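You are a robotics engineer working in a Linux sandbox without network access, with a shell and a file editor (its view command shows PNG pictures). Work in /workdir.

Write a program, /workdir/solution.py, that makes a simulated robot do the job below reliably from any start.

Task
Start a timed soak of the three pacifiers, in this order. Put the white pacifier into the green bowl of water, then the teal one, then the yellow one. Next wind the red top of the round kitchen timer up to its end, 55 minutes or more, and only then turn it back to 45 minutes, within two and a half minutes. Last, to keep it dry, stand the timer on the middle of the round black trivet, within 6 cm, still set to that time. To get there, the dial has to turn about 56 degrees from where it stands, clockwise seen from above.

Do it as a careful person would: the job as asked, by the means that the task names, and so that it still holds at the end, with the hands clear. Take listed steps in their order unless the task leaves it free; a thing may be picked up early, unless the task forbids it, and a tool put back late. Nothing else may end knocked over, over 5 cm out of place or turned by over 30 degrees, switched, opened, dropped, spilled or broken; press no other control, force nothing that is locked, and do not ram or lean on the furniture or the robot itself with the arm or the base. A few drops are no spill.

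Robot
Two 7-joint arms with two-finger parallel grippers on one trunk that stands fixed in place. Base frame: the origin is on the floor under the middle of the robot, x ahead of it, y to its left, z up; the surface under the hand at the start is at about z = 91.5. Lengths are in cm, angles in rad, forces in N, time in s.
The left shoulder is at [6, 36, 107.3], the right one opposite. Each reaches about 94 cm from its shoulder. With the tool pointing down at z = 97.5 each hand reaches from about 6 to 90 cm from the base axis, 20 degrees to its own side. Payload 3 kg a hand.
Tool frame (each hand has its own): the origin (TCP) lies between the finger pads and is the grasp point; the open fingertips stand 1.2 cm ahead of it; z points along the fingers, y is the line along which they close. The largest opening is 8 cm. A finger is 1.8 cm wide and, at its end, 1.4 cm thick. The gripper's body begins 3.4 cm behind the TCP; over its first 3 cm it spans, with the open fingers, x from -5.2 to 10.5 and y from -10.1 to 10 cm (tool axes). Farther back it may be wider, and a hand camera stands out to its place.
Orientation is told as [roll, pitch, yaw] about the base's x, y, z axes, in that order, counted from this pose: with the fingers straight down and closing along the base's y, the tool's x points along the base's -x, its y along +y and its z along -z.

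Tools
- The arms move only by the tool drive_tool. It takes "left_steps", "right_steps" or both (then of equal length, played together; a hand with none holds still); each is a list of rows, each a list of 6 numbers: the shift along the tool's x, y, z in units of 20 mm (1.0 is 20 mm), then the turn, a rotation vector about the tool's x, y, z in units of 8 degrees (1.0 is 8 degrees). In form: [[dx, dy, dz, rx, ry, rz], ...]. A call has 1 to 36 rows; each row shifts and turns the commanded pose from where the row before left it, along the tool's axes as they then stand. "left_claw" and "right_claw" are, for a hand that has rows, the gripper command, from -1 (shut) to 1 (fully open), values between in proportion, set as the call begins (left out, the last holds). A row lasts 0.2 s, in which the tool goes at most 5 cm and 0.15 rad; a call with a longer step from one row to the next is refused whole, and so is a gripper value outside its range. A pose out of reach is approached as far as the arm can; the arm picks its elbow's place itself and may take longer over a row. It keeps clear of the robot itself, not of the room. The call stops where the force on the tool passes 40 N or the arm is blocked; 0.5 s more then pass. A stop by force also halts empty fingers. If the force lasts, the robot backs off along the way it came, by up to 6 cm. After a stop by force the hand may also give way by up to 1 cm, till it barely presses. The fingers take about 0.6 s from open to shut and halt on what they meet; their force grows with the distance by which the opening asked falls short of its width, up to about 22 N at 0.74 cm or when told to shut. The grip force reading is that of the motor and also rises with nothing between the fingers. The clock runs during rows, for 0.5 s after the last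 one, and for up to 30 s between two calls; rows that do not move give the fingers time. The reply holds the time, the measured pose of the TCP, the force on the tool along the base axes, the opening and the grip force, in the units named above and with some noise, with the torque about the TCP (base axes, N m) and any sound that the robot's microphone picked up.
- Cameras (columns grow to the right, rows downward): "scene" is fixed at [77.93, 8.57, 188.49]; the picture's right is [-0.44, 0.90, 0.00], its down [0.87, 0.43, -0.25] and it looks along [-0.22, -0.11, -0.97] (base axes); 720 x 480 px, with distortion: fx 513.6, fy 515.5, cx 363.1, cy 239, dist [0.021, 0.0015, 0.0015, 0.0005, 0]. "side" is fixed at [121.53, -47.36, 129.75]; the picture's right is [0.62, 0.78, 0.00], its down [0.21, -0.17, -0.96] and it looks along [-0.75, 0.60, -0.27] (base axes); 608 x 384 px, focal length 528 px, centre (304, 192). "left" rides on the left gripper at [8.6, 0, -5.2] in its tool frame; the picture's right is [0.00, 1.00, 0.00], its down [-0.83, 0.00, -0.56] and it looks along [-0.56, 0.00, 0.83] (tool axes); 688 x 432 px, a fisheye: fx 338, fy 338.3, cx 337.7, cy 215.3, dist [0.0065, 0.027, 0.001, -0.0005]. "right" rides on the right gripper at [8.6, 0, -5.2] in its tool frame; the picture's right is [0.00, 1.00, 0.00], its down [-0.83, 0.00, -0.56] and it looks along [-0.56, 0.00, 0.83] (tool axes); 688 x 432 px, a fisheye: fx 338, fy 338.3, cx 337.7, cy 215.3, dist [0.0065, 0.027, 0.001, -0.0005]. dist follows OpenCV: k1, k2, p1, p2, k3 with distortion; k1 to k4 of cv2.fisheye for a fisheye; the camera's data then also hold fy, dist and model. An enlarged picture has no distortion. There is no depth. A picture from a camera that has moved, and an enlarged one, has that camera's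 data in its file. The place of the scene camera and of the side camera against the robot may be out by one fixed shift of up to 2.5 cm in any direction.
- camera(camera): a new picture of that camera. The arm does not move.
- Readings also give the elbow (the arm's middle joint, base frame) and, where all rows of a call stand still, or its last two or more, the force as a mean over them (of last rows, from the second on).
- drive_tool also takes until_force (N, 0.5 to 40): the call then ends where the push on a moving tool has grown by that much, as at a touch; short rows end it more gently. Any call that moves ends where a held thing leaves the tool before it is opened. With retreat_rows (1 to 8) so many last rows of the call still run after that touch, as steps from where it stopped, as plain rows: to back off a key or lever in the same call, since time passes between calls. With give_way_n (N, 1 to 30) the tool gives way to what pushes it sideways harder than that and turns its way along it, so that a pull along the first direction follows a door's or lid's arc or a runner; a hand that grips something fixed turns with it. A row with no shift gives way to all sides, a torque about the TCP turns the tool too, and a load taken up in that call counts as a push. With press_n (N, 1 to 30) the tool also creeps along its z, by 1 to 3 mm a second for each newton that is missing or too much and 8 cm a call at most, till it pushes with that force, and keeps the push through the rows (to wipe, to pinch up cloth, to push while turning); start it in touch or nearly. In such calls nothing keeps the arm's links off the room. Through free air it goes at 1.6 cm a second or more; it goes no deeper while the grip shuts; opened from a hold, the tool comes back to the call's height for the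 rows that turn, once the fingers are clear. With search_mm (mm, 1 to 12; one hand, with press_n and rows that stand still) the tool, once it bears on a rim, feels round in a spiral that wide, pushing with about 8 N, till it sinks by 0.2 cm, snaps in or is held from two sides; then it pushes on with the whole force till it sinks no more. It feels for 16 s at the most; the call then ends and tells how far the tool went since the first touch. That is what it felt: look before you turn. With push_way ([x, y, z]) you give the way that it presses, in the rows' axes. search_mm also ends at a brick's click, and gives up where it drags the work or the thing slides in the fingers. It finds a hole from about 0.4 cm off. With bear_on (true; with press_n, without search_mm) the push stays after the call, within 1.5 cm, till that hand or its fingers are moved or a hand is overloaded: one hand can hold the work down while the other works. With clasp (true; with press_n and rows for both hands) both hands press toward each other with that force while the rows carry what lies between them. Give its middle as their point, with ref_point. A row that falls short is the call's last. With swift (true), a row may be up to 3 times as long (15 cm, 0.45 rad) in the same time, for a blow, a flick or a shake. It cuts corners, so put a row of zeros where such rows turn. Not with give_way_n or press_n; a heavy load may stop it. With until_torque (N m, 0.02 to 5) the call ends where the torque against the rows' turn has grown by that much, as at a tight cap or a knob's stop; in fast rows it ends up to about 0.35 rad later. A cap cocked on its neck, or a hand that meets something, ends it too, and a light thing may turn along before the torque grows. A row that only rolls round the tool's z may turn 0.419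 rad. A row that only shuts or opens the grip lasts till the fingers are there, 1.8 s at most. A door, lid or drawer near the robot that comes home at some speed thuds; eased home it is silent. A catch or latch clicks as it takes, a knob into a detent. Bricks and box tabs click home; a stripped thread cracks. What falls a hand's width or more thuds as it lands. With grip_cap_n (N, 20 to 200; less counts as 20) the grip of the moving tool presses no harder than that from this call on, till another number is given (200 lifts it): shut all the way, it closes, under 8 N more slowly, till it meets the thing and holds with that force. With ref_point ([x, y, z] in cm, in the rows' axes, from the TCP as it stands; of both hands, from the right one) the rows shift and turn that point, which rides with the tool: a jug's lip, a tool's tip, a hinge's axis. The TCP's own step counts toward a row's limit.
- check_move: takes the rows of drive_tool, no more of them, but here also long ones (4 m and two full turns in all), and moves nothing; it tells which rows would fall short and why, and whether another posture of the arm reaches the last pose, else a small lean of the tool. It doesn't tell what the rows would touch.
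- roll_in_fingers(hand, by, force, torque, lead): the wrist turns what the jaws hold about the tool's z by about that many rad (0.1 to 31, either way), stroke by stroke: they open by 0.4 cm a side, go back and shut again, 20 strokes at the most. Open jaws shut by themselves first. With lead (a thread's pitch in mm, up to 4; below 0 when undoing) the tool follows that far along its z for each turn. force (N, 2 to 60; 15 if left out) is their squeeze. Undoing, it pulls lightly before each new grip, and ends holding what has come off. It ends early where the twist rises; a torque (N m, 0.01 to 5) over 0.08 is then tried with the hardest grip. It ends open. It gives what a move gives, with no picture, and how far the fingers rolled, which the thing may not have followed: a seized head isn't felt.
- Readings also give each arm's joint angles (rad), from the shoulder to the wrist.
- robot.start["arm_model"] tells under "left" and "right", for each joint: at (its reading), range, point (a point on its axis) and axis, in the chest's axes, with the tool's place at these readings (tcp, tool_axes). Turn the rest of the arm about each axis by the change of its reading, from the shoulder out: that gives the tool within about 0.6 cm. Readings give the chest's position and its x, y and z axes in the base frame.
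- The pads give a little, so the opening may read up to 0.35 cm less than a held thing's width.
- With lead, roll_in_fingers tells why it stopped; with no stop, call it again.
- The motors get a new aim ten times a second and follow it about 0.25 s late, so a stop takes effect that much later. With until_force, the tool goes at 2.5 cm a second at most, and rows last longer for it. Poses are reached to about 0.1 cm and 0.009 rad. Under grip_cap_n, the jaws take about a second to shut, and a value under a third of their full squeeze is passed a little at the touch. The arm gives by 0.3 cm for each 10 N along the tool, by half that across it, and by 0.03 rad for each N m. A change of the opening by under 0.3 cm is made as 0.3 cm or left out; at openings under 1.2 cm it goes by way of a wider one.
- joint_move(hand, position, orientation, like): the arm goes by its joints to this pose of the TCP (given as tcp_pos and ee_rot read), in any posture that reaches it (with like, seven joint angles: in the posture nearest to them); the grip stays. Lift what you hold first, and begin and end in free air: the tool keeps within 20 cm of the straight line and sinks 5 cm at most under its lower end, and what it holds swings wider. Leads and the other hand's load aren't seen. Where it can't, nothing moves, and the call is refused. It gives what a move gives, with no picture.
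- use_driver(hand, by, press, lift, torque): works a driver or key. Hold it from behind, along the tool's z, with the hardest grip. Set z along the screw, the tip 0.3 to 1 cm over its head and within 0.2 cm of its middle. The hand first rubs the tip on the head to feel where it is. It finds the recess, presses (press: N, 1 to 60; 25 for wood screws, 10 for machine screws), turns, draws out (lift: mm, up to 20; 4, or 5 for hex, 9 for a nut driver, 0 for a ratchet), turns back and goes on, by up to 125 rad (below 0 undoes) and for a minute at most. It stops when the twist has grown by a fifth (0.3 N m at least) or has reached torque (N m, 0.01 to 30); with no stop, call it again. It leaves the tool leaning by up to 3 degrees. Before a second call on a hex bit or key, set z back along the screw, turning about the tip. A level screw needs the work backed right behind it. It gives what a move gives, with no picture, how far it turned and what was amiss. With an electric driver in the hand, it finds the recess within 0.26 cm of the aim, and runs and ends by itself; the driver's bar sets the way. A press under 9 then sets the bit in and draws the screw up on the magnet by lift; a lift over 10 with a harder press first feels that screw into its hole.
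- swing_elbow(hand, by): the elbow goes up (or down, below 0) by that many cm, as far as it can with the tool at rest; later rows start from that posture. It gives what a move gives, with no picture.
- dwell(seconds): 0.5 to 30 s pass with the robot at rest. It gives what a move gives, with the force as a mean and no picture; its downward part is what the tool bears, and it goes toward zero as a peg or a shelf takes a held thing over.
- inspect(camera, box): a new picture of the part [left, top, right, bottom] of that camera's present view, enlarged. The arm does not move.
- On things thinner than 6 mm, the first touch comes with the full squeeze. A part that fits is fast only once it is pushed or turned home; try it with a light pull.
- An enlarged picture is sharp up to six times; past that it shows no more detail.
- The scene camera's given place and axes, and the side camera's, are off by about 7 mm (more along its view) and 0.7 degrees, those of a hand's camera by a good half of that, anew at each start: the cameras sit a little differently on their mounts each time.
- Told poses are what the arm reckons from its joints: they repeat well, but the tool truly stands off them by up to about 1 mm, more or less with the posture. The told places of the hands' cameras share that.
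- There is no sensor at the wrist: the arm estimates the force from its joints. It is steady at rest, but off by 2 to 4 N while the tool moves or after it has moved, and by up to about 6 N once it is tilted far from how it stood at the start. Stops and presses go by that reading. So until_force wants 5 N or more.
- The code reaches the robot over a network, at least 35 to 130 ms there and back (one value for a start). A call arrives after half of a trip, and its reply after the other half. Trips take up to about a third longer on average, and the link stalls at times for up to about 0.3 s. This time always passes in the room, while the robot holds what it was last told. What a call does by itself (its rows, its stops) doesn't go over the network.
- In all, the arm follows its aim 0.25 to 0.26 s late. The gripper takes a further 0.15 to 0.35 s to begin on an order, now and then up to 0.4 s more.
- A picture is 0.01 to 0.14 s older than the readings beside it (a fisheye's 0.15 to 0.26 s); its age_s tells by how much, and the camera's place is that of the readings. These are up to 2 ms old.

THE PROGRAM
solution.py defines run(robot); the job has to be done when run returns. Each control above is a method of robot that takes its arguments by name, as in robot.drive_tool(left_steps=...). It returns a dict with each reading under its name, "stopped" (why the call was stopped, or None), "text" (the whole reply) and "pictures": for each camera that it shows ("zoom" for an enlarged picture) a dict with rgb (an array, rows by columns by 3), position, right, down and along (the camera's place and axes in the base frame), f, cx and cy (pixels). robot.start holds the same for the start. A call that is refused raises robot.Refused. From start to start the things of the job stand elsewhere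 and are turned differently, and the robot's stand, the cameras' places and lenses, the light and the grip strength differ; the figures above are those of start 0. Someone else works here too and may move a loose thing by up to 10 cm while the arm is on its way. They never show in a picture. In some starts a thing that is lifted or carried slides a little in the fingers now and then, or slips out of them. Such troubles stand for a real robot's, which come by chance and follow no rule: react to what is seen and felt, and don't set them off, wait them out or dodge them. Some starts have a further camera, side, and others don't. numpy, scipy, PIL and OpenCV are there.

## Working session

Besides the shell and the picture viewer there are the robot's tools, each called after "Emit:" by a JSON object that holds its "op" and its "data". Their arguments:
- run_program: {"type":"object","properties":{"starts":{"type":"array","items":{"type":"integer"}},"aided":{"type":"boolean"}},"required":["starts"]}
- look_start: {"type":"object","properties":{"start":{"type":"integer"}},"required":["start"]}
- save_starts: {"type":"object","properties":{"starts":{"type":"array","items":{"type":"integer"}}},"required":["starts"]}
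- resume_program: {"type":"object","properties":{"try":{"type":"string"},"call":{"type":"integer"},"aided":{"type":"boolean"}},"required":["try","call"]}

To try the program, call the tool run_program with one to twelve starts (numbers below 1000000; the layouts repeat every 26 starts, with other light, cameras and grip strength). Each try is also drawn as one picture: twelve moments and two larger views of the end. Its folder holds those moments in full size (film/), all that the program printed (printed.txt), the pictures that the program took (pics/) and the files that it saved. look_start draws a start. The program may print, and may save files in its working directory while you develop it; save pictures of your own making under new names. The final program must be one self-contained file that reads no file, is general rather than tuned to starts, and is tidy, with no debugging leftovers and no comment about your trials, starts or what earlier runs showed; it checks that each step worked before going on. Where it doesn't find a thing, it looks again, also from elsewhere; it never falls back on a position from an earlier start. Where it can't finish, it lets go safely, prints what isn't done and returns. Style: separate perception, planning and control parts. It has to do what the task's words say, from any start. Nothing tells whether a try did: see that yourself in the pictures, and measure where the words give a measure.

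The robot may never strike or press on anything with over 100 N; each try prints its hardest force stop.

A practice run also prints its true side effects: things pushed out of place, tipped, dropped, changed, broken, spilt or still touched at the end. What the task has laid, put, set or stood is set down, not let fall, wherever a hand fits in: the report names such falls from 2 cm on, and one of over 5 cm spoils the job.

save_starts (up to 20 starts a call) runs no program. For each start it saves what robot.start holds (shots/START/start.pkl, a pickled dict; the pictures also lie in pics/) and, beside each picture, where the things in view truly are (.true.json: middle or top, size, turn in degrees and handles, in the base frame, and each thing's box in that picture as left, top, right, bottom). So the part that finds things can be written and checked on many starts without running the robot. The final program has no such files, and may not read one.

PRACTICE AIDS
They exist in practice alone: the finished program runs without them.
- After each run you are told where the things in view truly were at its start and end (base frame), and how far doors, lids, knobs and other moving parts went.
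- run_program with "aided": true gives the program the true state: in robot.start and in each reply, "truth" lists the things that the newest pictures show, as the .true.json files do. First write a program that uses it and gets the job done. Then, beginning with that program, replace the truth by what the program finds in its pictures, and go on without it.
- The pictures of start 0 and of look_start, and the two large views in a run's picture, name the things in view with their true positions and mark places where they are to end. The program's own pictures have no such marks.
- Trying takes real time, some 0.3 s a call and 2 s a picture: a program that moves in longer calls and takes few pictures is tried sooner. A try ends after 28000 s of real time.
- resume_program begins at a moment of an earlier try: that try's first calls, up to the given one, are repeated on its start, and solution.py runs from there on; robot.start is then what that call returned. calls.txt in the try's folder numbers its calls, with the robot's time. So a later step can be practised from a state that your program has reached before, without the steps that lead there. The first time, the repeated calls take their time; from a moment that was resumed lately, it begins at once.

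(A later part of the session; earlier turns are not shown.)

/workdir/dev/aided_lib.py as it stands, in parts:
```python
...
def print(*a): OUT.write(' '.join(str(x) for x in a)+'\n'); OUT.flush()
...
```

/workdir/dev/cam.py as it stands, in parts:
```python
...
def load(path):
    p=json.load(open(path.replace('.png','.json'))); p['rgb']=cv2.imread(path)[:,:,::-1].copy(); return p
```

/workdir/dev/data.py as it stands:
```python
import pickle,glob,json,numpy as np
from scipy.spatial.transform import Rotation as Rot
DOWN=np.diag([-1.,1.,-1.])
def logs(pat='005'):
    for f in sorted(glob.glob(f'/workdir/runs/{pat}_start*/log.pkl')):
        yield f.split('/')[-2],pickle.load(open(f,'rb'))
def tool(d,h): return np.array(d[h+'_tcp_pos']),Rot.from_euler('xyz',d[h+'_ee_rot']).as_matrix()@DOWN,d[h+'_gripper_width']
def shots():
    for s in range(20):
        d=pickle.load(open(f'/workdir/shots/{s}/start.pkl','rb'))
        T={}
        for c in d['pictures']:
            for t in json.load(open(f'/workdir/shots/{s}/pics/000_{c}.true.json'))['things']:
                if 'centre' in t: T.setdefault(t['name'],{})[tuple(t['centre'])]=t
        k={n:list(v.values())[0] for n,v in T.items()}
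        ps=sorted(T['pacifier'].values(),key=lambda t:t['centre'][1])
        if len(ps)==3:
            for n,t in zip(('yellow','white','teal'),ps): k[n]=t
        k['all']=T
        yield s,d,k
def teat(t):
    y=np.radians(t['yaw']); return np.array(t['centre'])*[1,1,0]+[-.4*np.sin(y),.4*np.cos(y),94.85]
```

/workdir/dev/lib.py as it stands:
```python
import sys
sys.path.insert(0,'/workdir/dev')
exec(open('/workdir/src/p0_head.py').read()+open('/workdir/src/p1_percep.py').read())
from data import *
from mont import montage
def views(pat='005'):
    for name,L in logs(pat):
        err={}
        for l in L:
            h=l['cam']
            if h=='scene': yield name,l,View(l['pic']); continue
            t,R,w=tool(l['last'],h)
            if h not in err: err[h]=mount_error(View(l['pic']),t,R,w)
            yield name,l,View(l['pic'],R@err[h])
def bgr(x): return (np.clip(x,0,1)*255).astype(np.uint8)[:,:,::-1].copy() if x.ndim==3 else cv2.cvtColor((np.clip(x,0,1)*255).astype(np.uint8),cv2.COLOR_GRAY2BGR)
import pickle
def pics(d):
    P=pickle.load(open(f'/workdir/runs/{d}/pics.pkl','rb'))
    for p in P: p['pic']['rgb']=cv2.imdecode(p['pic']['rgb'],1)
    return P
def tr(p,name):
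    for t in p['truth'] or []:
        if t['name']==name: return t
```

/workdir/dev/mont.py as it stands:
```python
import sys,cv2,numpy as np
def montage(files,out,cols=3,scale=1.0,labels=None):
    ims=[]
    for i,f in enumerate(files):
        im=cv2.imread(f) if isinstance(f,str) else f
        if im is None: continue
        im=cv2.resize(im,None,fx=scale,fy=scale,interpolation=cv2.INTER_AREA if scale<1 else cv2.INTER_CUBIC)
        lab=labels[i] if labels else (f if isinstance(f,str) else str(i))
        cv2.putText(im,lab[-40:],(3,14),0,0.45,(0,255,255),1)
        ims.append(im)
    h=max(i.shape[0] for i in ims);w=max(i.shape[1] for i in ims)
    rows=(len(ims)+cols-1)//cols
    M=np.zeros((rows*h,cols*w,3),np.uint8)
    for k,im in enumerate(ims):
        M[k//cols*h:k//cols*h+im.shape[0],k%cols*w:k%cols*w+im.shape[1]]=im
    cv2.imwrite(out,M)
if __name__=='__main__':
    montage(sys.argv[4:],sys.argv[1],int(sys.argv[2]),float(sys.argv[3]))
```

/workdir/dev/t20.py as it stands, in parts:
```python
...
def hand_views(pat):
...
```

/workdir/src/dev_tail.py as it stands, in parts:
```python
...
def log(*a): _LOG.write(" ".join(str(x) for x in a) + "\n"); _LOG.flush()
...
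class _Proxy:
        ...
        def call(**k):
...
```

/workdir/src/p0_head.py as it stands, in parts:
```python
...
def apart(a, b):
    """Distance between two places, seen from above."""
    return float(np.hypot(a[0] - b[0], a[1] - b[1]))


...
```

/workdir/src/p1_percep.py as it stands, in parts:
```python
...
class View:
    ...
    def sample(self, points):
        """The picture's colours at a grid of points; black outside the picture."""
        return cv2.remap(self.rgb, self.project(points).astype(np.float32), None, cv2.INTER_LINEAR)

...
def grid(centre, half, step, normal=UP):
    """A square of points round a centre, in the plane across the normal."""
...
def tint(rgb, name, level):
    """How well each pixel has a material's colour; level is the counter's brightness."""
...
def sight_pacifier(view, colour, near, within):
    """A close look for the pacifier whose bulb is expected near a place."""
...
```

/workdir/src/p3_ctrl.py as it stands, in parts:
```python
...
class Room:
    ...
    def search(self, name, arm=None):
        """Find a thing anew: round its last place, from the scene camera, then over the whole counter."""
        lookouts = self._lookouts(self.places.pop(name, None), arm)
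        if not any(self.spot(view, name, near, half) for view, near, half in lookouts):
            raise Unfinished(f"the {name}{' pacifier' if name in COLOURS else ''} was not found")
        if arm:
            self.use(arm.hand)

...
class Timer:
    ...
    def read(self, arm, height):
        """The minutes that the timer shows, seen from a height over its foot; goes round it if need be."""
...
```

Emit:
{"op": "run_program", "data": {"starts": [34,41,28,3], "aided": true}}

```text
start 34: the program ran to its end; ended at 501 s after 358 calls; force stops 0; side effects: none; picture: runs/013_start34/film.png
truly, at the start (base frame, cm): pacifier middle [65.0, -13.4, 93.5], turned 0.0 degrees; cereal bowl middle [87.3, -12.1, 94.3], turned 19.0 degrees; pacifier middle [81.0, 1.6, 93.5], turned 0.0 degrees; pacifier middle [63.0, -23.4, 93.5], turned 0.0 degrees; dial middle [68.0, 2.0, 96.3], turned to 289.2 degrees (shut 0.0, open 355.0); kitchen timer middle [68.0, 2.0, 93.2], turned 0.0 degrees; trivet top [68.0, 21.0, 93.3], turned 0.0 degrees; bottle teat middle [70.5, 37.0, 105.1], turned 0.0 degrees; muffin box lid middle [80.1, -47.0, 98.4], turned to -0.0 degrees (shut 0.0, open 150.0); trivet middle [68.0, 21.0, 92.4], turned 0.0 degrees; muffin middle [74.0, -48.6, 95.4]; baby bottle middle [70.5, 37.0, 97.6], turned 0.0 degrees; muffin middle [89.8, -39.1, 95.4]; muffin middle [85.6, -46.0, 95.4]; muffin box middle [80.0, -47.0, 93.5], turned 59.0 degrees; muffin middle [69.9, -55.5, 95.4]
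truly, at the end (base frame, cm): pacifier middle [86.7, -14.6, 94.3], turned -2.0 degrees; cereal bowl middle [87.3, -12.1, 94.3], turned 20.0 degrees; pacifier middle [90.1, -11.4, 93.4], turned 29.0 degrees; pacifier middle [86.0, -9.7, 95.0], turned -99.0 degrees; dial middle [72.8, 6.7, 96.3], turned to 239.7 degrees (shut 0.0, open 355.0); kitchen timer middle [72.8, 6.7, 93.2], turned -9.0 degrees; trivet top [68.0, 21.0, 93.3], turned 0.0 degrees; bottle teat middle [70.5, 37.0, 105.1], turned 0.0 degrees; paper towel middle [51.2, -54.5, 91.6], its own corners [[39.0, -51.0, 91.5], [53.4, -67.0, 91.5], [63.4, -58.0, 91.7], [49.0, -42.0, 91.5]], 100% lying open; baby bottle middle [70.5, 37.0, 97.6], turned 0.0 degrees; muffin middle [69.9, -55.5, 95.4]; trivet middle [68.0, 21.0, 92.4], turned 0.0 degrees
truly, parts that move: dial turns from 0 (shut) to 355 (open) degrees: 289.2 at the start, 239.7 to 289.2 on the way, 239.7 at the end; muffin box lid turns from 0 (shut) to 150 (open) degrees: -0 at the start, -0 to -0 on the way, -0 at the end
done: put the white pacifier into the bowl
done: put the teal pacifier into the bowl
done: put the yellow pacifier into the bowl
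stopped: test ends; not done: set the timer, stand the timer on the trivet

start 41: the program ran to its end; ended at 317 s after 219 calls; force stops 1, the hardest at 49 N; side effects: pacifier was dropped, not set down; pacifier was dropped, not set down; pacifier was let fall 7 cm into its place; pacifier was let fall 7 cm into its place; picture: runs/013_start41/film.png
truly, at the start (base frame, cm): pacifier middle [60.0, -8.4, 93.5], turned 0.0 degrees; cereal bowl middle [71.9, -7.4, 94.3], turned 178.0 degrees; pacifier middle [76.0, 6.6, 93.5], turned 0.0 degrees; pacifier middle [58.0, -18.4, 93.5], turned 0.0 degrees; dial middle [63.0, 7.0, 96.3], turned to 289.2 degrees (shut 0.0, open 355.0); kitchen timer middle [63.0, 7.0, 93.2], turned 0.0 degrees; trivet top [63.0, 26.0, 93.3], turned 0.0 degrees; bottle teat middle [65.5, 42.0, 105.1], turned 0.0 degrees; muffin box lid middle [75.1, -42.0, 98.4], turned to -0.0 degrees (shut 0.0, open 150.0); muffin middle [69.0, -43.6, 95.4]; trivet middle [63.0, 26.0, 92.4], turned 0.0 degrees; muffin middle [84.8, -34.1, 95.4]; baby bottle middle [65.5, 42.0, 97.6], turned 0.0 degrees; muffin middle [80.6, -41.0, 95.4]; muffin box middle [75.0, -42.0, 93.5], turned 59.0 degrees; muffin middle [64.9, -50.5, 95.4]
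truly, at the end (base frame, cm): pacifier middle [60.9, -6.7, 93.5], turned -152.0 degrees; cereal bowl middle [71.9, -7.6, 94.3], turned 178.0 degrees; pacifier middle [71.2, -5.4, 94.3], turned 114.0 degrees; pacifier middle [58.2, -11.0, 93.2], turned -99.0 degrees; dial middle [63.0, 7.0, 96.3], turned to 257.6 degrees (shut 0.0, open 355.0); kitchen timer middle [63.0, 7.0, 93.2], turned 0.0 degrees; trivet top [63.0, 26.0, 93.3], turned 0.0 degrees; bottle teat middle [65.5, 42.0, 105.1], turned 0.0 degrees; paper towel middle [46.2, -49.5, 91.6], its own corners [[34.0, -46.0, 91.5], [48.4, -62.0, 91.5], [58.4, -53.0, 91.7], [44.0, -37.0, 91.5]], 100% lying open; baby bottle middle [65.5, 42.0, 97.6], turned 0.0 degrees; muffin middle [64.8, -50.8, 95.4]; trivet middle [63.0, 26.0, 92.4], turned 0.0 degrees; muffin middle [69.0, -43.9, 95.4]; muffin box lid middle [75.1, -42.4, 98.4], turned to -0.0 degrees (shut 0.0, open 150.0)
truly, parts that move: dial turns from 0 (shut) to 355 (open) degrees: 289.2 at the start, 257.6 to 289.2 on the way, 257.6 at the end; muffin box lid turns from 0 (shut) to 150 (open) degrees: -0 at the start, -0 to -0 on the way, -0 at the end
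done: put the white pacifier into the bowl
done: put the teal pacifier into the bowl
done: put the yellow pacifier into the bowl
stopped: test ends; not done: set the timer, stand the timer on the trivet

start 28: the program ran to its end; ended at 403 s after 297 calls; force stops 0; side effects: pacifier was dropped, not set down; pacifier was let fall 8 cm into its place; picture: runs/013_start28/film.png
truly, at the start (base frame, cm): pacifier middle [60.0, -18.4, 93.5], turned 0.0 degrees; cereal bowl middle [82.2, -15.1, 94.3], turned 3.0 degrees; pacifier middle [76.0, -3.4, 93.5], turned 0.0 degrees; pacifier middle [58.0, -28.4, 93.5], turned 0.0 degrees; dial middle [63.0, -3.0, 96.3], turned to 289.3 degrees (shut 0.0, open 355.0); kitchen timer middle [63.0, -3.0, 93.2], turned 0.0 degrees; trivet top [63.0, 16.0, 93.3], turned 0.0 degrees; bottle teat middle [65.5, 32.0, 105.1], turned 0.0 degrees; baby bottle middle [65.5, 32.0, 97.6], turned 0.0 degrees; trivet middle [63.0, 16.0, 92.4], turned 0.0 degrees; cookie middle [80.1, 28.8, 94.4], turned 120.0 degrees; cookie middle [80.1, 28.8, 93.4], turned -120.0 degrees; cookie middle [78.7, 36.5, 94.4], turned -120.0 degrees; walnut middle [79.2, 13.5, 93.0], turned -180.0 degrees; cookie middle [80.1, 28.8, 92.4], turned 0.0 degrees; cookie box lid middle [86.5, 33.9, 98.4], turned to -0.0 degrees (shut 0.0, open 150.0)
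truly, at the end (base frame, cm): pacifier middle [80.8, -16.5, 94.4], turned -23.0 degrees; cereal bowl middle [82.5, -14.6, 94.3], turned 5.0 degrees; pacifier middle [85.1, 0.4, 93.2], turned 88.0 degrees; pacifier middle [80.8, -13.0, 94.4], turned 126.0 degrees; dial middle [63.0, -3.0, 96.3], turned to 249.0 degrees (shut 0.0, open 355.0); kitchen timer middle [63.0, -3.0, 93.2], turned 0.0 degrees; trivet top [63.0, 16.0, 93.3], turned 0.0 degrees; bottle teat middle [65.5, 32.0, 105.1], turned 0.0 degrees; baby bottle middle [65.5, 32.0, 97.6], turned 0.0 degrees; paper towel middle [46.2, -59.5, 91.6], its own corners [[34.0, -56.0, 91.5], [48.4, -72.0, 91.5], [58.4, -63.0, 91.7], [44.0, -47.0, 91.5]], 100% lying open; muffin middle [69.0, -53.6, 95.4]; muffin middle [64.9, -60.5, 95.4]; trivet middle [63.0, 16.0, 92.4], turned 0.0 degrees; muffin box lid middle [75.1, -52.0, 98.4], turned to -0.0 degrees (shut 0.0, open 150.0)
truly, parts that move: dial turns from 0 (shut) to 355 (open) degrees: 289.3 at the start, 249 to 289.3 on the way, 249 at the end; cookie box lid turns from 0 (shut) to 150 (open) degrees: -0 at the start, -0 to -0 on the way, -0 at the end; muffin box lid turns from 0 (shut) to 150 (open) degrees: -0 at the start, -0 to -0 on the way, -0 at the end
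done: put the white pacifier into the bowl
done: put the teal pacifier into the bowl
done: put the yellow pacifier into the bowl
stopped: test ends; not done: set the timer, stand the timer on the trivet

start 3: the program ran to its end; ended at 410 s after 296 calls; force stops 0; side effects: pacifier was dropped, not set down; pacifier was dropped, not set down; pacifier was let fall 8 cm into its place; pacifier was let fall 8 cm into its place; picture: runs/013_start3/film.png
truly, at the start (base frame, cm): pacifier middle [65.0, -8.4, 93.5], turned 0.0 degrees; cereal bowl middle [83.1, -8.0, 94.3], turned 148.0 degrees; pacifier middle [81.0, 6.6, 93.5], turned 0.0 degrees; pacifier middle [63.0, -18.4, 93.5], turned 0.0 degrees; dial middle [68.0, 7.0, 96.3], turned to 289.3 degrees (shut 0.0, open 355.0); kitchen timer middle [68.0, 7.0, 93.2], turned 0.0 degrees; trivet top [68.0, 26.0, 93.3], turned 0.0 degrees; bottle teat middle [70.5, 42.0, 105.1], turned 0.0 degrees; trivet middle [68.0, 26.0, 92.4], turned 0.0 degrees; baby bottle middle [70.5, 42.0, 97.6], turned 0.0 degrees; walnut middle [84.2, 23.5, 93.0], turned -180.0 degrees; walnut middle [85.2, 20.6, 93.0], turned -6.0 degrees; nut tub lid middle [89.5, 22.0, 96.4], turned 20.0 degrees; walnut middle [86.4, 17.5, 93.0], turned -9.0 degrees; muffin middle [74.0, -43.6, 95.4]; muffin box lid middle [80.1, -42.0, 98.4], turned to -0.0 degrees (shut 0.0, open 150.0)
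truly, at the end (base frame, cm): pacifier middle [82.9, -10.3, 94.3], turned -129.0 degrees; cereal bowl middle [83.1, -8.0, 94.3], turned 149.0 degrees; pacifier middle [86.9, 12.1, 92.8], turned -49.0 degrees; pacifier middle [75.8, -8.0, 93.2], turned -131.0 degrees; dial middle [67.8, 7.5, 96.3], turned to 248.0 degrees (shut 0.0, open 355.0); kitchen timer middle [67.8, 7.5, 93.2], turned -6.0 degrees; trivet top [68.0, 26.0, 93.3], turned 0.0 degrees; bottle teat middle [70.5, 42.0, 105.1], turned 0.0 degrees; paper towel middle [51.2, -49.5, 91.6], its own corners [[39.0, -46.0, 91.5], [53.4, -62.0, 91.5], [63.4, -53.0, 91.7], [49.0, -37.0, 91.5]], 100% lying open; baby bottle middle [70.5, 42.0, 97.6], turned 0.0 degrees; muffin middle [69.9, -50.5, 95.4]; trivet middle [68.0, 26.0, 92.4], turned 0.0 degrees; muffin middle [74.0, -43.6, 95.4]
truly, parts that move: dial turns from 0 (shut) to 355 (open) degrees: 289.3 at the start, 248 to 289.3 on the way, 248 at the end; muffin box lid turns from 0 (shut) to 150 (open) degrees: -0 at the start, -0 to -0 on the way, -0 at the end
done: put the white pacifier into the bowl
done: put the teal pacifier into the bowl
done: put the yellow pacifier into the bowl
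stopped: test ends; not done: set the timer, stand the timer on the trivet
```

```bash
cd /workdir/dev && cat > ev2.py <<'E'
import sys,glob,re,pickle,numpy as np
for d in sorted(glob.glob(f'/workdir/runs/{sys.argv[1]}_start{sys.argv[2] if len(sys.argv)>2 else "*"}')):
    t=open(d+'/log.txt').read(); P=pickle.load(open(d+'/pics.pkl','rb')); print('==',d[-12:])
    for blk in re.split(r'\n(?=[\d.]+ >> _pick|[\d.]+ >> put_in)',t)[1:]:
        if '>> put_in' in blk.split('\n')[0]: continue
        head=blk.split('\n')[0].split(); pick=blk[:blk.rfind(' _pick ')]
        pics=[int(x) for x in re.findall(r'pic(\d+) ',pick)]
        g=re.findall(r'plan_grasp \w+ \[([^\]]*)\] \(([\d.]+),.*-> (.*)',pick)
        aim=np.array(g[-1][0].split(),float)
        T=P[pics[0]]['truth']; qs=[q for q in T if q['name']=='pacifier']; q=min(qs,key=lambda q:np.linalg.norm(np.array(q['centre'])[:2]-aim[:2])) if qs else None
        b=[x for x in T if x['name']=='cereal bowl']
        mv=re.search(r'move \w <\w \[\S+ \S+ (\S+)\].*touch=8 -> (\w+) at <\w \[\S+ \S+ (\S+)\]',pick); gr=re.search(r'grip \w 0 -> (\S+)',pick)
        res=re.search(r' _pick .*-> (\w+)',blk).group(1)
        print(head[0],head[3],head[4][:2],'p',pics[0],'t',q and q['tilt'],q and q['centre'][:2],'off %.1f'%np.linalg.norm(np.array(q['centre'])[:2]-aim[:2]) if q else '','rb %.1f'%np.linalg.norm(np.array(b[0]['centre'])[:2]-aim[:2]) if b else '','w'+g[-1][1][0],re.sub(r'<\w \[\S+ \S+ ','',g[-1][2]),'NONE' if 'sight' in pick and re.search(r'sight_pac.*None',pick) else '',mv and 'dz %.1f'%(float(mv.group(3))-float(mv.group(1))),gr and gr.group(1),res,re.findall(r'CARRIED (\S+)|passed its (limit)|(UNFIN.*)|_lies_in_bowl \w \w+ (\w+ -> True)',blk) and [''.join(x) for x in re.findall(r'CARRIED (\S+)|passed its (limit)|(UNFIN.*)|_lies_in_bowl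 \w \w+ (\w+ -> True)',blk)] or '')
E
python3 ev2.py 013
```

```text
== /013_start28
4.6 r wh p 1 t 0 [60.0, -18.4] off 0.4 rb 22.4 w4 95.34] y3.46 l0.20>  dz -0.1 0.88 True ['0.88']
34.5 r wh p 5 t 0 [67.7, -10.5] off 0.4 rb 14.8 w4 95.34] y3.52 l0.20>  dz -0.0 0.90 True ['0.9']
59.9 r wh p 10 t 118 [70.0, -23.7] off 0.6 rb 15.2 w8 93.17] y3.32 l0.20> NONE None None False 
68.5 r wh p 13 t 118 [70.0, -23.7] off 1.1 rb 15.5 w4 95.34] y2.55 l0.20> NONE None None False 
76.4 r wh p 15 t 118 [70.0, -23.7] off 0.7 rb 15.5 w8 93.17] y1.24 l0.20>  dz 0.0 3.02 True ['3.0']
109.1 r wh p 20 t 111 [80.0, -23.7] off 1.1 rb 8.2 w8 94.62] y1.22 l0.20>  dz -0.0 1.89 True ['True -> True']
141.5 r te p 25 t 0 [76.0, -3.4] off 0.5 rb 13.4 w4 95.34] y3.58 l0.20>  dz 0.0 0.90 True ['0.9']
165.4 r te p 29 t 110 [85.1, 0.4] off 0.6 rb 15.5 w4 95.22] y2.79 l0.70>  dz 0.5 0.00 False 
184.7 r te p 32 t 110 [85.1, 0.4] off 0.7 rb 15.8 w8 93.38] y3.83 l0.55>  dz 4.9 None False 
196.8 r te p 35 t 110 [85.1, 0.4] off 0.7 rb 15.8 w8 93.38] y3.83 l0.55>  dz 4.9 None False 
209.6 r te p 38 t 110 [85.1, 0.4] off 0.7 rb 15.6 w8 93.38] y3.83 l0.55>  dz 5.0 None False 
224.2 r te p 41 t 110 [85.1, 0.4] off 0.6 rb 15.6 w8 93.38] y3.83 l0.55>  dz 4.9 None False 
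238.6 r te p 44 t 110 [85.1, 0.4] off 0.6 rb 15.6 w8 93.53] y2.79 l0.80>  dz 3.8 None False 
253.0 r te p 47 t 110 [85.1, 0.4] off 0.6 rb 15.6 w8 93.38] y3.83 l0.55>  dz 4.9 None False 
267.5 r te p 50 t 110 [85.1, 0.4] off 0.6 rb 15.6 w8 93.53] y2.79 l0.80>  dz 3.8 None False 
281.8 r te p 53 t 110 [85.1, 0.4] off 0.6 rb 15.6 w8 93.38] y3.83 l0.55>  dz 4.9 None False ['UNFINISHED the teal pacifier could not be put into the bowl']
296.6 r ye p 56 t 0 [58.0, -28.4] off 0.4 rb 27.9 w4 95.34] y3.29 l0.20>  dz -0.0 0.82 True ['0.82']
324.3 r ye p 61 t 0 [69.6, -14.1] off 0.4 rb 12.8 w4 95.34] y3.46 l0.20>  dz -0.0 0.82 True ['0.82']
347.1 r ye p 65 t 110 [74.8, -22.1] off 0.2 rb 10.7 w8 93.17] y3.60 l0.20>  dz -0.0 2.92 True ['2.92']
372.3 r ye p 69 t 0 [71.5, -2.4] off 0.4 rb 16.3 w4 95.34] y3.61 l0.20>  dz -0.0 0.82 True ['True -> True']
== s/013_start3
5.0 r wh p 1 t 0 [65.0, -8.4] off 0.4 rb 18.0 w4 95.34] y3.58 l0.20>  dz -0.0 0.92 True ['0.92']
34.2 r wh p 5 t 30 [66.5, 2.1] off 1.0 rb 19.9 w8 93.26] y3.96 l0.35>  None None False 
72.0 r wh p 10 t 30 [66.5, 2.1] off 0.7 rb 19.7 w8 94.62] y1.35 l-0.20>  dz 0.0 0.00 False 
94.9 r wh p 13 t 0 [65.3, 1.2] off 0.7 rb 20.6 w8 93.17] y3.97 l0.20>  None None False 
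133.1 r wh p 18 t 0 [65.3, 1.2] off 0.4 rb 19.7 w4 95.34] y1.60 l0.20>  dz -0.0 0.92 True ['0.92']
158.3 r wh p 22 t 0 [66.5, -4.4] off 0.5 rb 16.9 w4 95.34] y3.62 l0.20>  dz 0.0 0.92 True ['0.92']
181.2 r wh p 27 t 0 [66.3, -6.2] off 0.6 rb 16.3 w4 95.34] y3.59 l0.20>  dz -0.0 0.92 True ['True -> True']
204.3 r te p 32 t 0 [81.0, 6.6] off 0.3 rb 14.9 w4 95.30] y3.66 l0.45>  dz 0.0 0.95 True ['0.92']
231.2 l te p 36 t 116 [86.9, 12.1] off 0.3 rb 20.2 w8 93.26] y-3.43 l0.35>  dz 4.9 None False 
247.1 l te p 39 t 116 [86.9, 12.1] off 1.0 rb 19.9 w4 95.30] y-2.65 l0.45>  dz 2.5 None False 
258.6 l te p 42 t 116 [86.9, 12.1] off 0.2 rb 20.3 w8 93.26] y-3.43 l0.35>  dz 4.9 None False 
265.9 l te p 45 t 116 [86.9, 12.1] off 1.1 rb 19.8 w4 95.30] y-2.65 l0.45>  dz 2.5 None False 
277.6 l te p 48 t 116 [86.9, 12.1] off 1.3 rb 19.3 w4 95.32] y-3.44 l0.35>  dz 1.0 None False 
286.0 l te p 51 t 116 [86.9, 12.1] off 0.2 rb 20.3 w8 93.35] y-2.64 l0.50> NONE None None False 
295.1 l te p 54 t 116 [86.9, 12.1] off 1.2 rb 19.4 w4 95.32] y-3.44 l0.35>  dz 1.0 None False 
303.3 l te p 57 t 116 [86.9, 12.1] off 1.1 rb 19.7 w4 95.30] y-2.65 l0.45>  dz 2.5 None False 
315.0 l te p 60 t 116 [86.9, 12.1] off 0.2 rb 20.2 w8 93.26] y-3.43 l0.35>  dz 4.9 None False ['UNFINISHED the teal pacifier could not be put into the bowl']
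327.0 r ye p 63 t 0 [63.0, -18.4] off 0.4 rb 22.3 w4 95.34] y3.44 l0.20>  dz 0.0 0.89 True ['0.89']
354.3 r ye p 68 t 0 [72.0, -10.9] off 0.4 rb 11.8 w4 95.34] y3.50 l0.20>  dz 0.0 0.92 True ['0.92', 'UNFINISHED the yellow pacifier was not found']
== /013_start34
5.0 r wh p 1 t 0 [65.0, -13.4] off 0.5 rb 22.5 w4 95.34] y3.51 l0.20>  dz 0.0 1.05 True ['0.95']
33.9 r wh p 5 t 118 [69.7, -5.5] off 0.9 rb 19.7 w8 93.17] y2.03 l-0.20>  None None False 
55.8 r wh p 10 t 118 [69.7, -5.5] off 0.2 rb 19.0 w8 93.14] y-0.60 l0.15>  dz 0.0 3.70 True ['3.62']
95.4 r wh p 15 t 56 [59.6, -20.1] off 1.3 rb 29.9 w4 95.34] y2.92 l0.20>  dz 0.0 1.00 True ['0.86']
118.0 r wh p 19 t 110 [74.2, 1.4] off 1.3 rb 17.6 w8 93.05] y2.32 l0.00> NONE None None False 
135.3 r wh p 23 t 110 [74.2, 1.4] off 1.1 rb 17.8 w8 93.17] y3.89 l0.20>  dz 5.3 None False 
165.5 r wh p 27 t 110 [74.2, 1.4] off 1.0 rb 19.5 w8 94.22] y2.34 l0.20>  dz 0.4 2.19 True ['True -> True']
247.3 r te p 40 t 0 [81.0, 1.6] off 0.5 rb 15.6 w4 95.32] y3.61 l0.35>  dz -0.0 1.05 True ['0.97']
268.0 r te p 44 t 117 [83.8, 6.8] off 0.1 rb 19.1 w8 93.47] y3.12 l0.70>  dz 4.8 None False 
281.2 r te p 47 t 117 [83.8, 6.8] off 0.1 rb 19.1 w8 93.41] y3.90 l0.60>  dz 0.2 2.32 True ['2.24']
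306.2 r te p 51 t 110 [84.0, 6.8] off 0.5 rb 19.5 w8 93.44] y3.64 l0.65>  dz 0.1 2.46 True ['2.3']
331.2 r te p 55 t 116 [81.2, 6.0] off 0.4 rb 18.9 w8 93.32] y3.65 l0.45>  dz -0.1 3.56 True ['True -> True']
365.9 r ye p 62 t 0 [63.0, -23.4] off 0.4 rb 26.6 w4 95.34] y3.36 l0.20>  dz 0.0 0.95 True ['0.92']
391.6 r ye p 67 t 0 [66.8, -13.0] off 0.3 rb 20.2 w4 95.34] y3.50 l0.20>  dz 0.0 0.89 True ['0.84']
416.9 r ye p 72 t 118 [76.4, -21.7] off 2.2 rb 15.3 w4 95.34] y3.36 l0.20> NONE None None False 
421.6 r ye p 74 t 118 [76.4, -21.7] off 0.4 rb 14.6 w8 93.14] y1.25 l0.15>  dz 0.0 3.73 True ['3.62']
457.1 r ye p 80 t 0 [58.7, -24.1] off 0.3 rb 30.8 w4 95.34] y3.36 l0.20>  dz 0.0 0.95 True ['True -> True']
== /013_start41
5.4 r wh p 1 t 0 [60.0, -8.4] off 0.5 rb 11.8 w4 95.34] y3.62 l0.20>  dz -0.1 0.90 True ['0.9']
33.8 r wh p 5 t 118 [58.1, 1.3] off 0.8 rb 17.1 w8 93.17] y3.51 l0.20>  dz 0.0 2.99 True ['2.99']
63.5 l wh p 9 t 0 [76.0, 6.6] off 9.8 rb 24.2 w4 95.34] y-3.41 l0.20> NONE None None False 
78.7 r wh p 11 t 0 [76.0, 6.6] off 18.9 rb 24.4 w4 95.34] y3.11 l0.20> NONE None None False 
93.5 r wh p 14 t 0 [59.9, -13.7] off 0.9 rb 14.4 w8 93.14] y1.17 l0.15>  dz -0.0 2.87 True ['2.87']
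124.2 r wh p 19 t 0 [57.8, -18.8] off 35.2 rb 32.8 w4 95.33] y3.14 l0.25> NONE None None False 
130.0 r wh p 21 t 0 [57.8, -18.8] off 36.0 rb 40.8 w4 95.34] y2.46 l0.20> NONE None None False 
136.8 r wh p 23 t 0 [57.8, -18.8] off 32.2 rb 44.3 w8 93.17] y1.84 l0.20>  dz 7.4 None False ['limit']
152.0 r wh p 26 t 0 [57.8, -18.8] off 57.9 rb 73.7 w4 95.34] y0.99 l0.20> NONE None None False 
164.9 r wh p 29 t 67 [63.5, -8.6] off 2.0 rb 6.5 w8 93.14] y0.17 l0.15>  dz 3.5 None False ['UNFINISHED the white pacifier could not be put into the bowl']
188.0 l te p 32 t 0 [76.0, 6.6] off 0.4 rb 14.9 w4 95.34] y-3.53 l0.20>  dz -0.0 0.90 True ['0.9']
212.2 l te p 36 t 0 [89.7, 6.4] off 0.4 rb 22.1 w4 95.25] y-3.48 l0.60>  dz -0.0 0.90 True ['0.9']
233.0 l te p 40 t 0 [79.4, 1.9] off 0.4 rb 11.6 w4 95.32] y-2.53 l0.35>  dz 0.0 0.84 True ['0.81']
256.5 l te p 45 t 0 [74.1, 1.0] off 0.4 rb 8.5 w4 95.35] y-1.78 l0.00>  dz 0.1 0.90 True ['True -> True']
288.8 r ye p 50 t 0 [57.8, -18.8] off 0.4 rb 17.6 w4 95.34] y3.46 l0.20>  dz 0.1 0.87 True ['0.87', 'False -> True']
```

```bash
cd /workdir/dev && python3 - <<'E'
from lib import *
ims=[];lab=[]
for d,idx in (('013_start28',(31,33,45,11)),('013_start3',(36,37,-9,-8)),('013_start41',(8,18,23,24)),('013_start41',(27,28,30,-1))):
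    P=pics(d)
    for i in idx: ims.append(P[i]['pic']['rgb'][:,:,::-1].copy()); lab.append(f'{d} {i%len(P)}')
montage(ims,'m1.png',4,0.65,lab)
E
cd ..; sed -n '/184.7 >> _pick/,/_pick r teal -> /p' runs/013_start28/log.txt | cut -c1-260; tail -8 runs/013_start41/log.txt | cut -c1-200; grep "find white\|sight_pacifier white" runs/013_start41/log.txt | sed -n 8,40p | cut -c1-200
```

```text
184.7 >> _pick r teal
184.7 plan_grasp right [84.24 0.74 94.80] (4.00, 2.10) (2.79) -> <r [84.02 0.64 95.30] y3.58 l0.45>
   pic32 call134 right  pac[80.8, -16.5, 94.4]t80 pac[85.1, 0.4, 93.2]t110
187.5 find bowl [82.53 -14.26 97.10] 12 -> (([82.51 -14.19 97.10], 0.59))
187.5 find timer [63.47 -2.97 91.50] 12 -> ()
187.5 sight_pacifier teal [84.24 0.74 94.80] 5.00 -> S([84.56 0.81 94.80] m[85.59 0.90 93.20] 0.68 0.95)
187.5 plan_grasp right [85.59 0.90 93.20] (8.00, 5.40) (2.79) -> <r [85.59 0.90 93.38] y3.83 l0.55>
   pic33 call137 right  pac[80.8, -16.5, 94.4]t80 pac[85.1, 0.4, 93.2]t110
190.6 sight_pacifier teal [85.59 0.90 93.20] 5.00 -> S([84.75 0.99 94.80] m[85.72 1.03 93.20] 0.63 0.86)
   STOP call 139 stopped in row 3 (right hand): the force on the tool changed by as muc [1.1, 1.3, -0.6] [0.0, 0.7, -0.7]
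193.5 move r <r [85.72 1.03 93.38] y3.83 l0.55> 1.00 touch=8 -> False at <r [85.69 1.03 98.31] y3.84 l0.56> w8.0
193.5 _pick r teal -> False
309.6 _release_in_bowl r -> False
309.6 >> _lies_in_bowl r yellow False
   pic53 call218 right  pac[58.2, -11.0, 93.2]t110
312.3 find bowl [71.62 -7.84 97.10] 15 -> (([71.85 -7.55 97.10], 1.00))
312.3 bowl_holds [71.85 -7.55 97.10] yellow -> True
312.3 find yellow [71.85 -7.55 97.10] 25 -> ()
312.3 _lies_in_bowl r yellow False -> True
END 316.6 cpu 10.2
72.4 sight_pacifier white [80.93 15.09 94.80] 5.00 -> None
74.1 find white [80.93 15.09 94.80] 20 -> (([58.17 12.78 94.80], 0.58))
85.2 sight_pacifier white [58.17 12.78 94.80] 5.00 -> None
88.8 find white [58.17 12.78 94.80] 20 -> ()
93.5 find white (72.00, 0.00) 50 -> (([60.13 -14.05 94.80], 0.81), ([62.62 -50.31 94.80], 0.46), ([38.26 -40.68 94.80], 0.31))
99.0 sight_pacifier white [60.13 -14.05 94.80] 5.00 -> S([59.43 -13.95 94.80] m[58.87 -13.58 93.20] 0.83 0.89)
100.5 sight_pacifier white [58.87 -13.58 93.20] 5.00 -> S([59.52 -13.70 94.80] m[59.34 -14.40 93.20] 0.79 0.81)
101.9 sight_pacifier white [59.34 -14.40 93.20] 5.00 -> S([59.52 -13.75 94.80] m[59.18 -14.41 93.20] 0.81 0.83)
124.2 find white [71.89 -7.34 97.10] 25 -> (([80.89 15.14 94.80], 0.52), ([88.68 -35.62 94.80], 0.42), ([52.86 -6.59 94.80], 0.40))
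128.5 sight_pacifier white [88.68 -35.62 94.80] 5.00 -> None
130.0 find white [88.68 -35.62 94.80] 20 -> (([79.59 -47.42 94.80], 0.45), ([67.16 -57.80 94.80], 0.40), ([67.52 -46.80 94.80], 0.39))
133.5 sight_pacifier white [79.59 -47.42 94.80] 5.00 -> None
136.8 find white [79.59 -47.42 94.80] 20 -> (([61.48 -53.29 94.80], 0.60), ([62.83 -47.27 94.80], 0.35), ([64.48 -42.64 94.80], 0.32))
141.1 sight_pacifier white [61.48 -53.29 94.80] 5.00 -> S([62.40 -52.50 94.80] m[62.20 -50.66 93.20] 0.39 0.60)
144.8 sight_pacifier white [62.20 -50.66 93.20] 5.00 -> S([62.56 -52.57 94.80] m[62.35 -51.34 93.20] 0.36 0.61)
152.0 find white [62.20 -50.66 93.20] 20 -> (([40.11 -73.93 94.80], 0.71), ([64.19 -53.36 94.80], 0.52), ([66.57 -49.46 94.80], 0.34))
157.3 sight_pacifier white [40.11 -73.93 94.80] 5.00 -> None
161.7 find white [40.11 -73.93 94.80] 20 -> (([21.83 -67.25 94.80], 0.57))
164.9 find white (72.00, 0.00) 50 -> (([65.07 -9.15 94.80], 0.82), ([62.58 -50.25 94.80], 0.35))
170.5 sight_pacifier white [65.07 -9.15 94.80] 5.00 -> S([64.25 -9.13 94.80] m[65.51 -8.55 93.20] 0.79 0.81)
171.9 sight_pacifier white [65.51 -8.55 93.20] 5.00 -> S([64.00 -9.15 94.80] m[64.88 -8.53 93.20] 0.77 0.78)
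183.7 find white [65.51 -8.55 93.20] 20 -> (([63.47 -8.59 94.80], 0.56), ([86.52 -31.84 94.80], 0.30))
```

View /workdir/dev/m1.png

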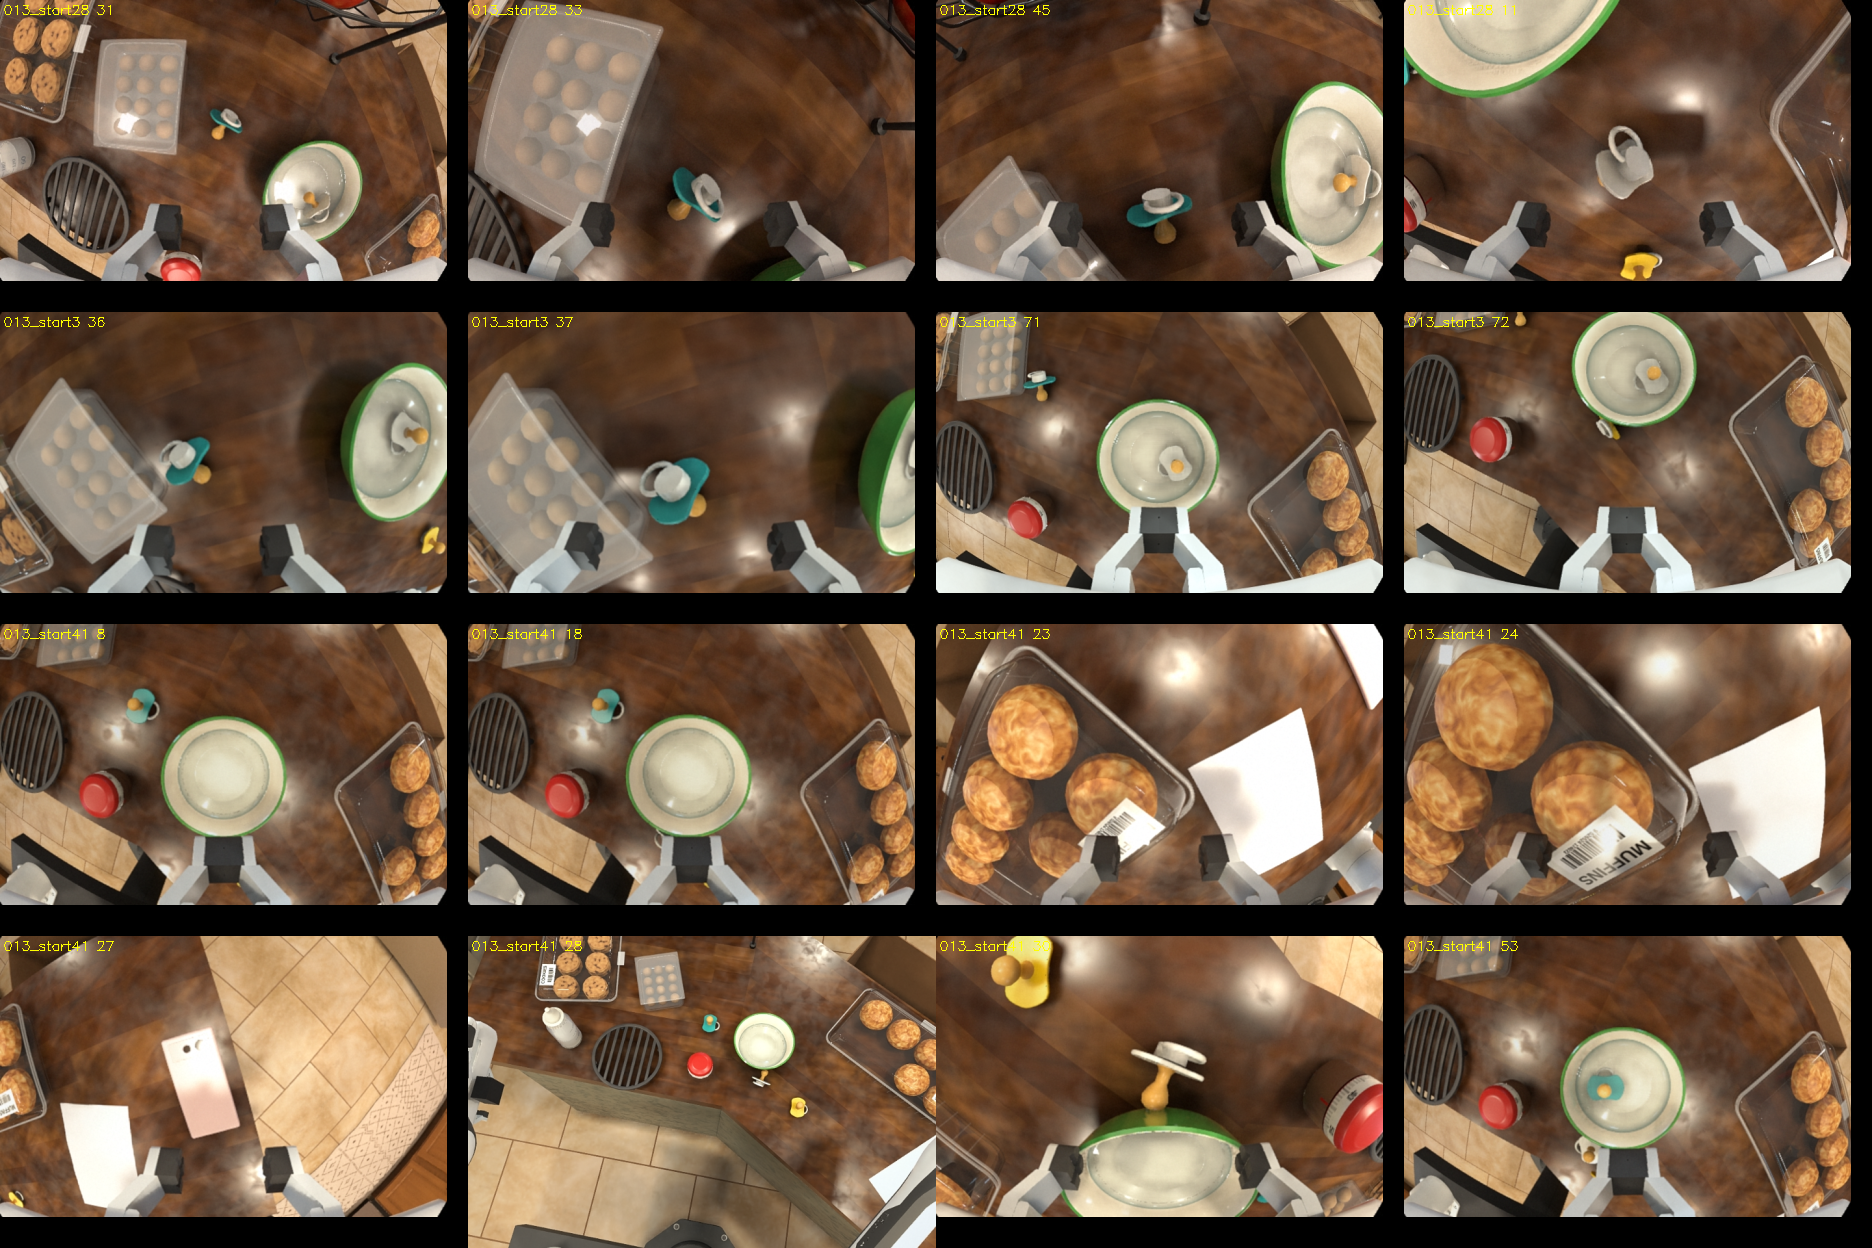

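```bash
cd /workdir/dev && cat > t24.py <<'E'
from t20 import *
import re
B=[]
for pat in ('009','010','011','013'):
  logs_={}
  for d,i,p,v,t,w in hand_views(pat):
    log=logs_.setdefault(d,open(f'/workdir/runs/{d}/log.txt').read())
    m=re.search(rf'pic{i} call.*\n(?:.*(?:mount_error|find bowl).*\n)*[\d.]+ bowl_holds \[(.*?)\] (\w+)',log)
    if not m: continue
    pre=log[:m.start()]; rel=re.findall(r'_release_in_bowl \w -> (\w+)',pre)[-1]=='True'
    bowl=np.array(m.group(1).split(),float); col=m.group(2)
    n=sum(q['name']=='pacifier' and apart(q['centre'],bowl)<5.5 for q in p['truth'])
    g=grid(bowl,7.5,0.1); B.append((d,i,col,rel,n,v.sample(g),v.level,np.linalg.norm(g-bowl,axis=-1)<6.6,t[2]))
pickle.dump(B,open('B.pkl','wb')); print(len(B))
E
python3 t24.py; cat > t25.py <<'E'
from lib import *
B=pickle.load(open('B.pkl','rb'))
pos=[b for b in B if b[2]=='yellow' and b[3]]; neg=[b for b in B if not(b[2]=='yellow' and b[3]) and b[4]>0]
print(len(pos),len(neg))
for h0,s0 in ((40,.42),(42,.42),(44,.42),(46,.42),(44,.55),(42,.6),(46,.33)):
    def area(b):
        hue,sat,_=cv2.split(cv2.cvtColor(b[5],cv2.COLOR_RGB2HSV)); return (tint(b[5],'yellow',b[6])*(sat>s0)*(hue>h0))[b[7]].sum()*.01
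    print(h0,s0,np.sort([area(b) for b in pos]).round(1),np.sort([area(b) for b in neg])[::-1][:8].round(1))
def area(b):
    hue,sat,_=cv2.split(cv2.cvtColor(b[5],cv2.COLOR_RGB2HSV)); return (tint(b[5],'yellow',b[6])*(sat>.42)*(hue>40))[b[7]].sum()*.01
neg.sort(key=area,reverse=True)
montage([bgr(b[5]) for b in pos+neg[:24-len(pos)]],'m1.png',8,1.4,[f'{b[0][2]}{b[0][9:]} {b[1]} {b[2][0]}{b[3]} {area(b):.1f}' for b in pos+neg])
S=pickle.load(open('S.pkl','rb')); E={'hi':[],'lo':[]}
for d,i,col,q,v,t in S:
    if q['tilt']>3: continue
    s=sight_pacifier(v,col,teat(q),5.0); E['hi' if t[2]>101 else 'lo'].append((apart(s.bulb,teat(q)),s.score,s.sharpness))
for k in E: print(k,np.percentile(E[k],[0,50,90,100],axis=0).round(2).T.tolist())
E
python3 t25.py
```

```text
87
16 49
40 0.42 [0.1 0.5 1.1 1.2 1.7 2.1 2.2 2.7 2.7 3.5 4.2 5.  5.1 6.4 6.9 8.9] [0.8 0.7 0.4 0.3 0.1 0.1 0.  0. ]
42 0.42 [0.  0.  0.  0.  0.1 0.1 0.3 0.3 1.3 1.7 2.1 2.3 3.1 4.3 4.7 8.6] [0.6 0.3 0.2 0.  0.  0.  0.  0. ]
44 0.42 [0.  0.  0.  0.  0.  0.  0.  0.  0.  0.  0.1 0.2 0.4 0.5 0.6 7.1] [0.2 0.1 0.1 0.  0.  0.  0.  0. ]
46 0.42 [0.  0.  0.  0.  0.  0.  0.  0.  0.  0.  0.  0.  0.  0.1 0.1 0.5] [0. 0. 0. 0. 0. 0. 0. 0.]
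44 0.55 [0.  0.  0.  0.  0.  0.  0.  0.  0.  0.  0.  0.2 0.4 0.5 0.6 6.8] [0. 0. 0. 0. 0. 0. 0. 0.]
42 0.6 [0.  0.  0.  0.  0.1 0.1 0.2 0.3 1.2 1.5 2.1 2.2 2.9 3.1 3.4 7.6] [0. 0. 0. 0. 0. 0. 0. 0.]
46 0.33 [0.  0.  0.  0.  0.  0.  0.  0.  0.  0.  0.  0.1 0.1 0.1 0.1 0.5] [0.1 0.  0.  0.  0.  0.  0.  0. ]
hi [[0.02, 0.11, 0.24, 0.36], [0.75, 0.86, 0.95, 1.0], [0.79, 0.95, 1.0, 1.0]]
lo [[0.01, 0.1, 0.19, 0.29], [0.63, 0.83, 0.88, 0.92], [0.76, 0.87, 1.0, 1.0]]
```

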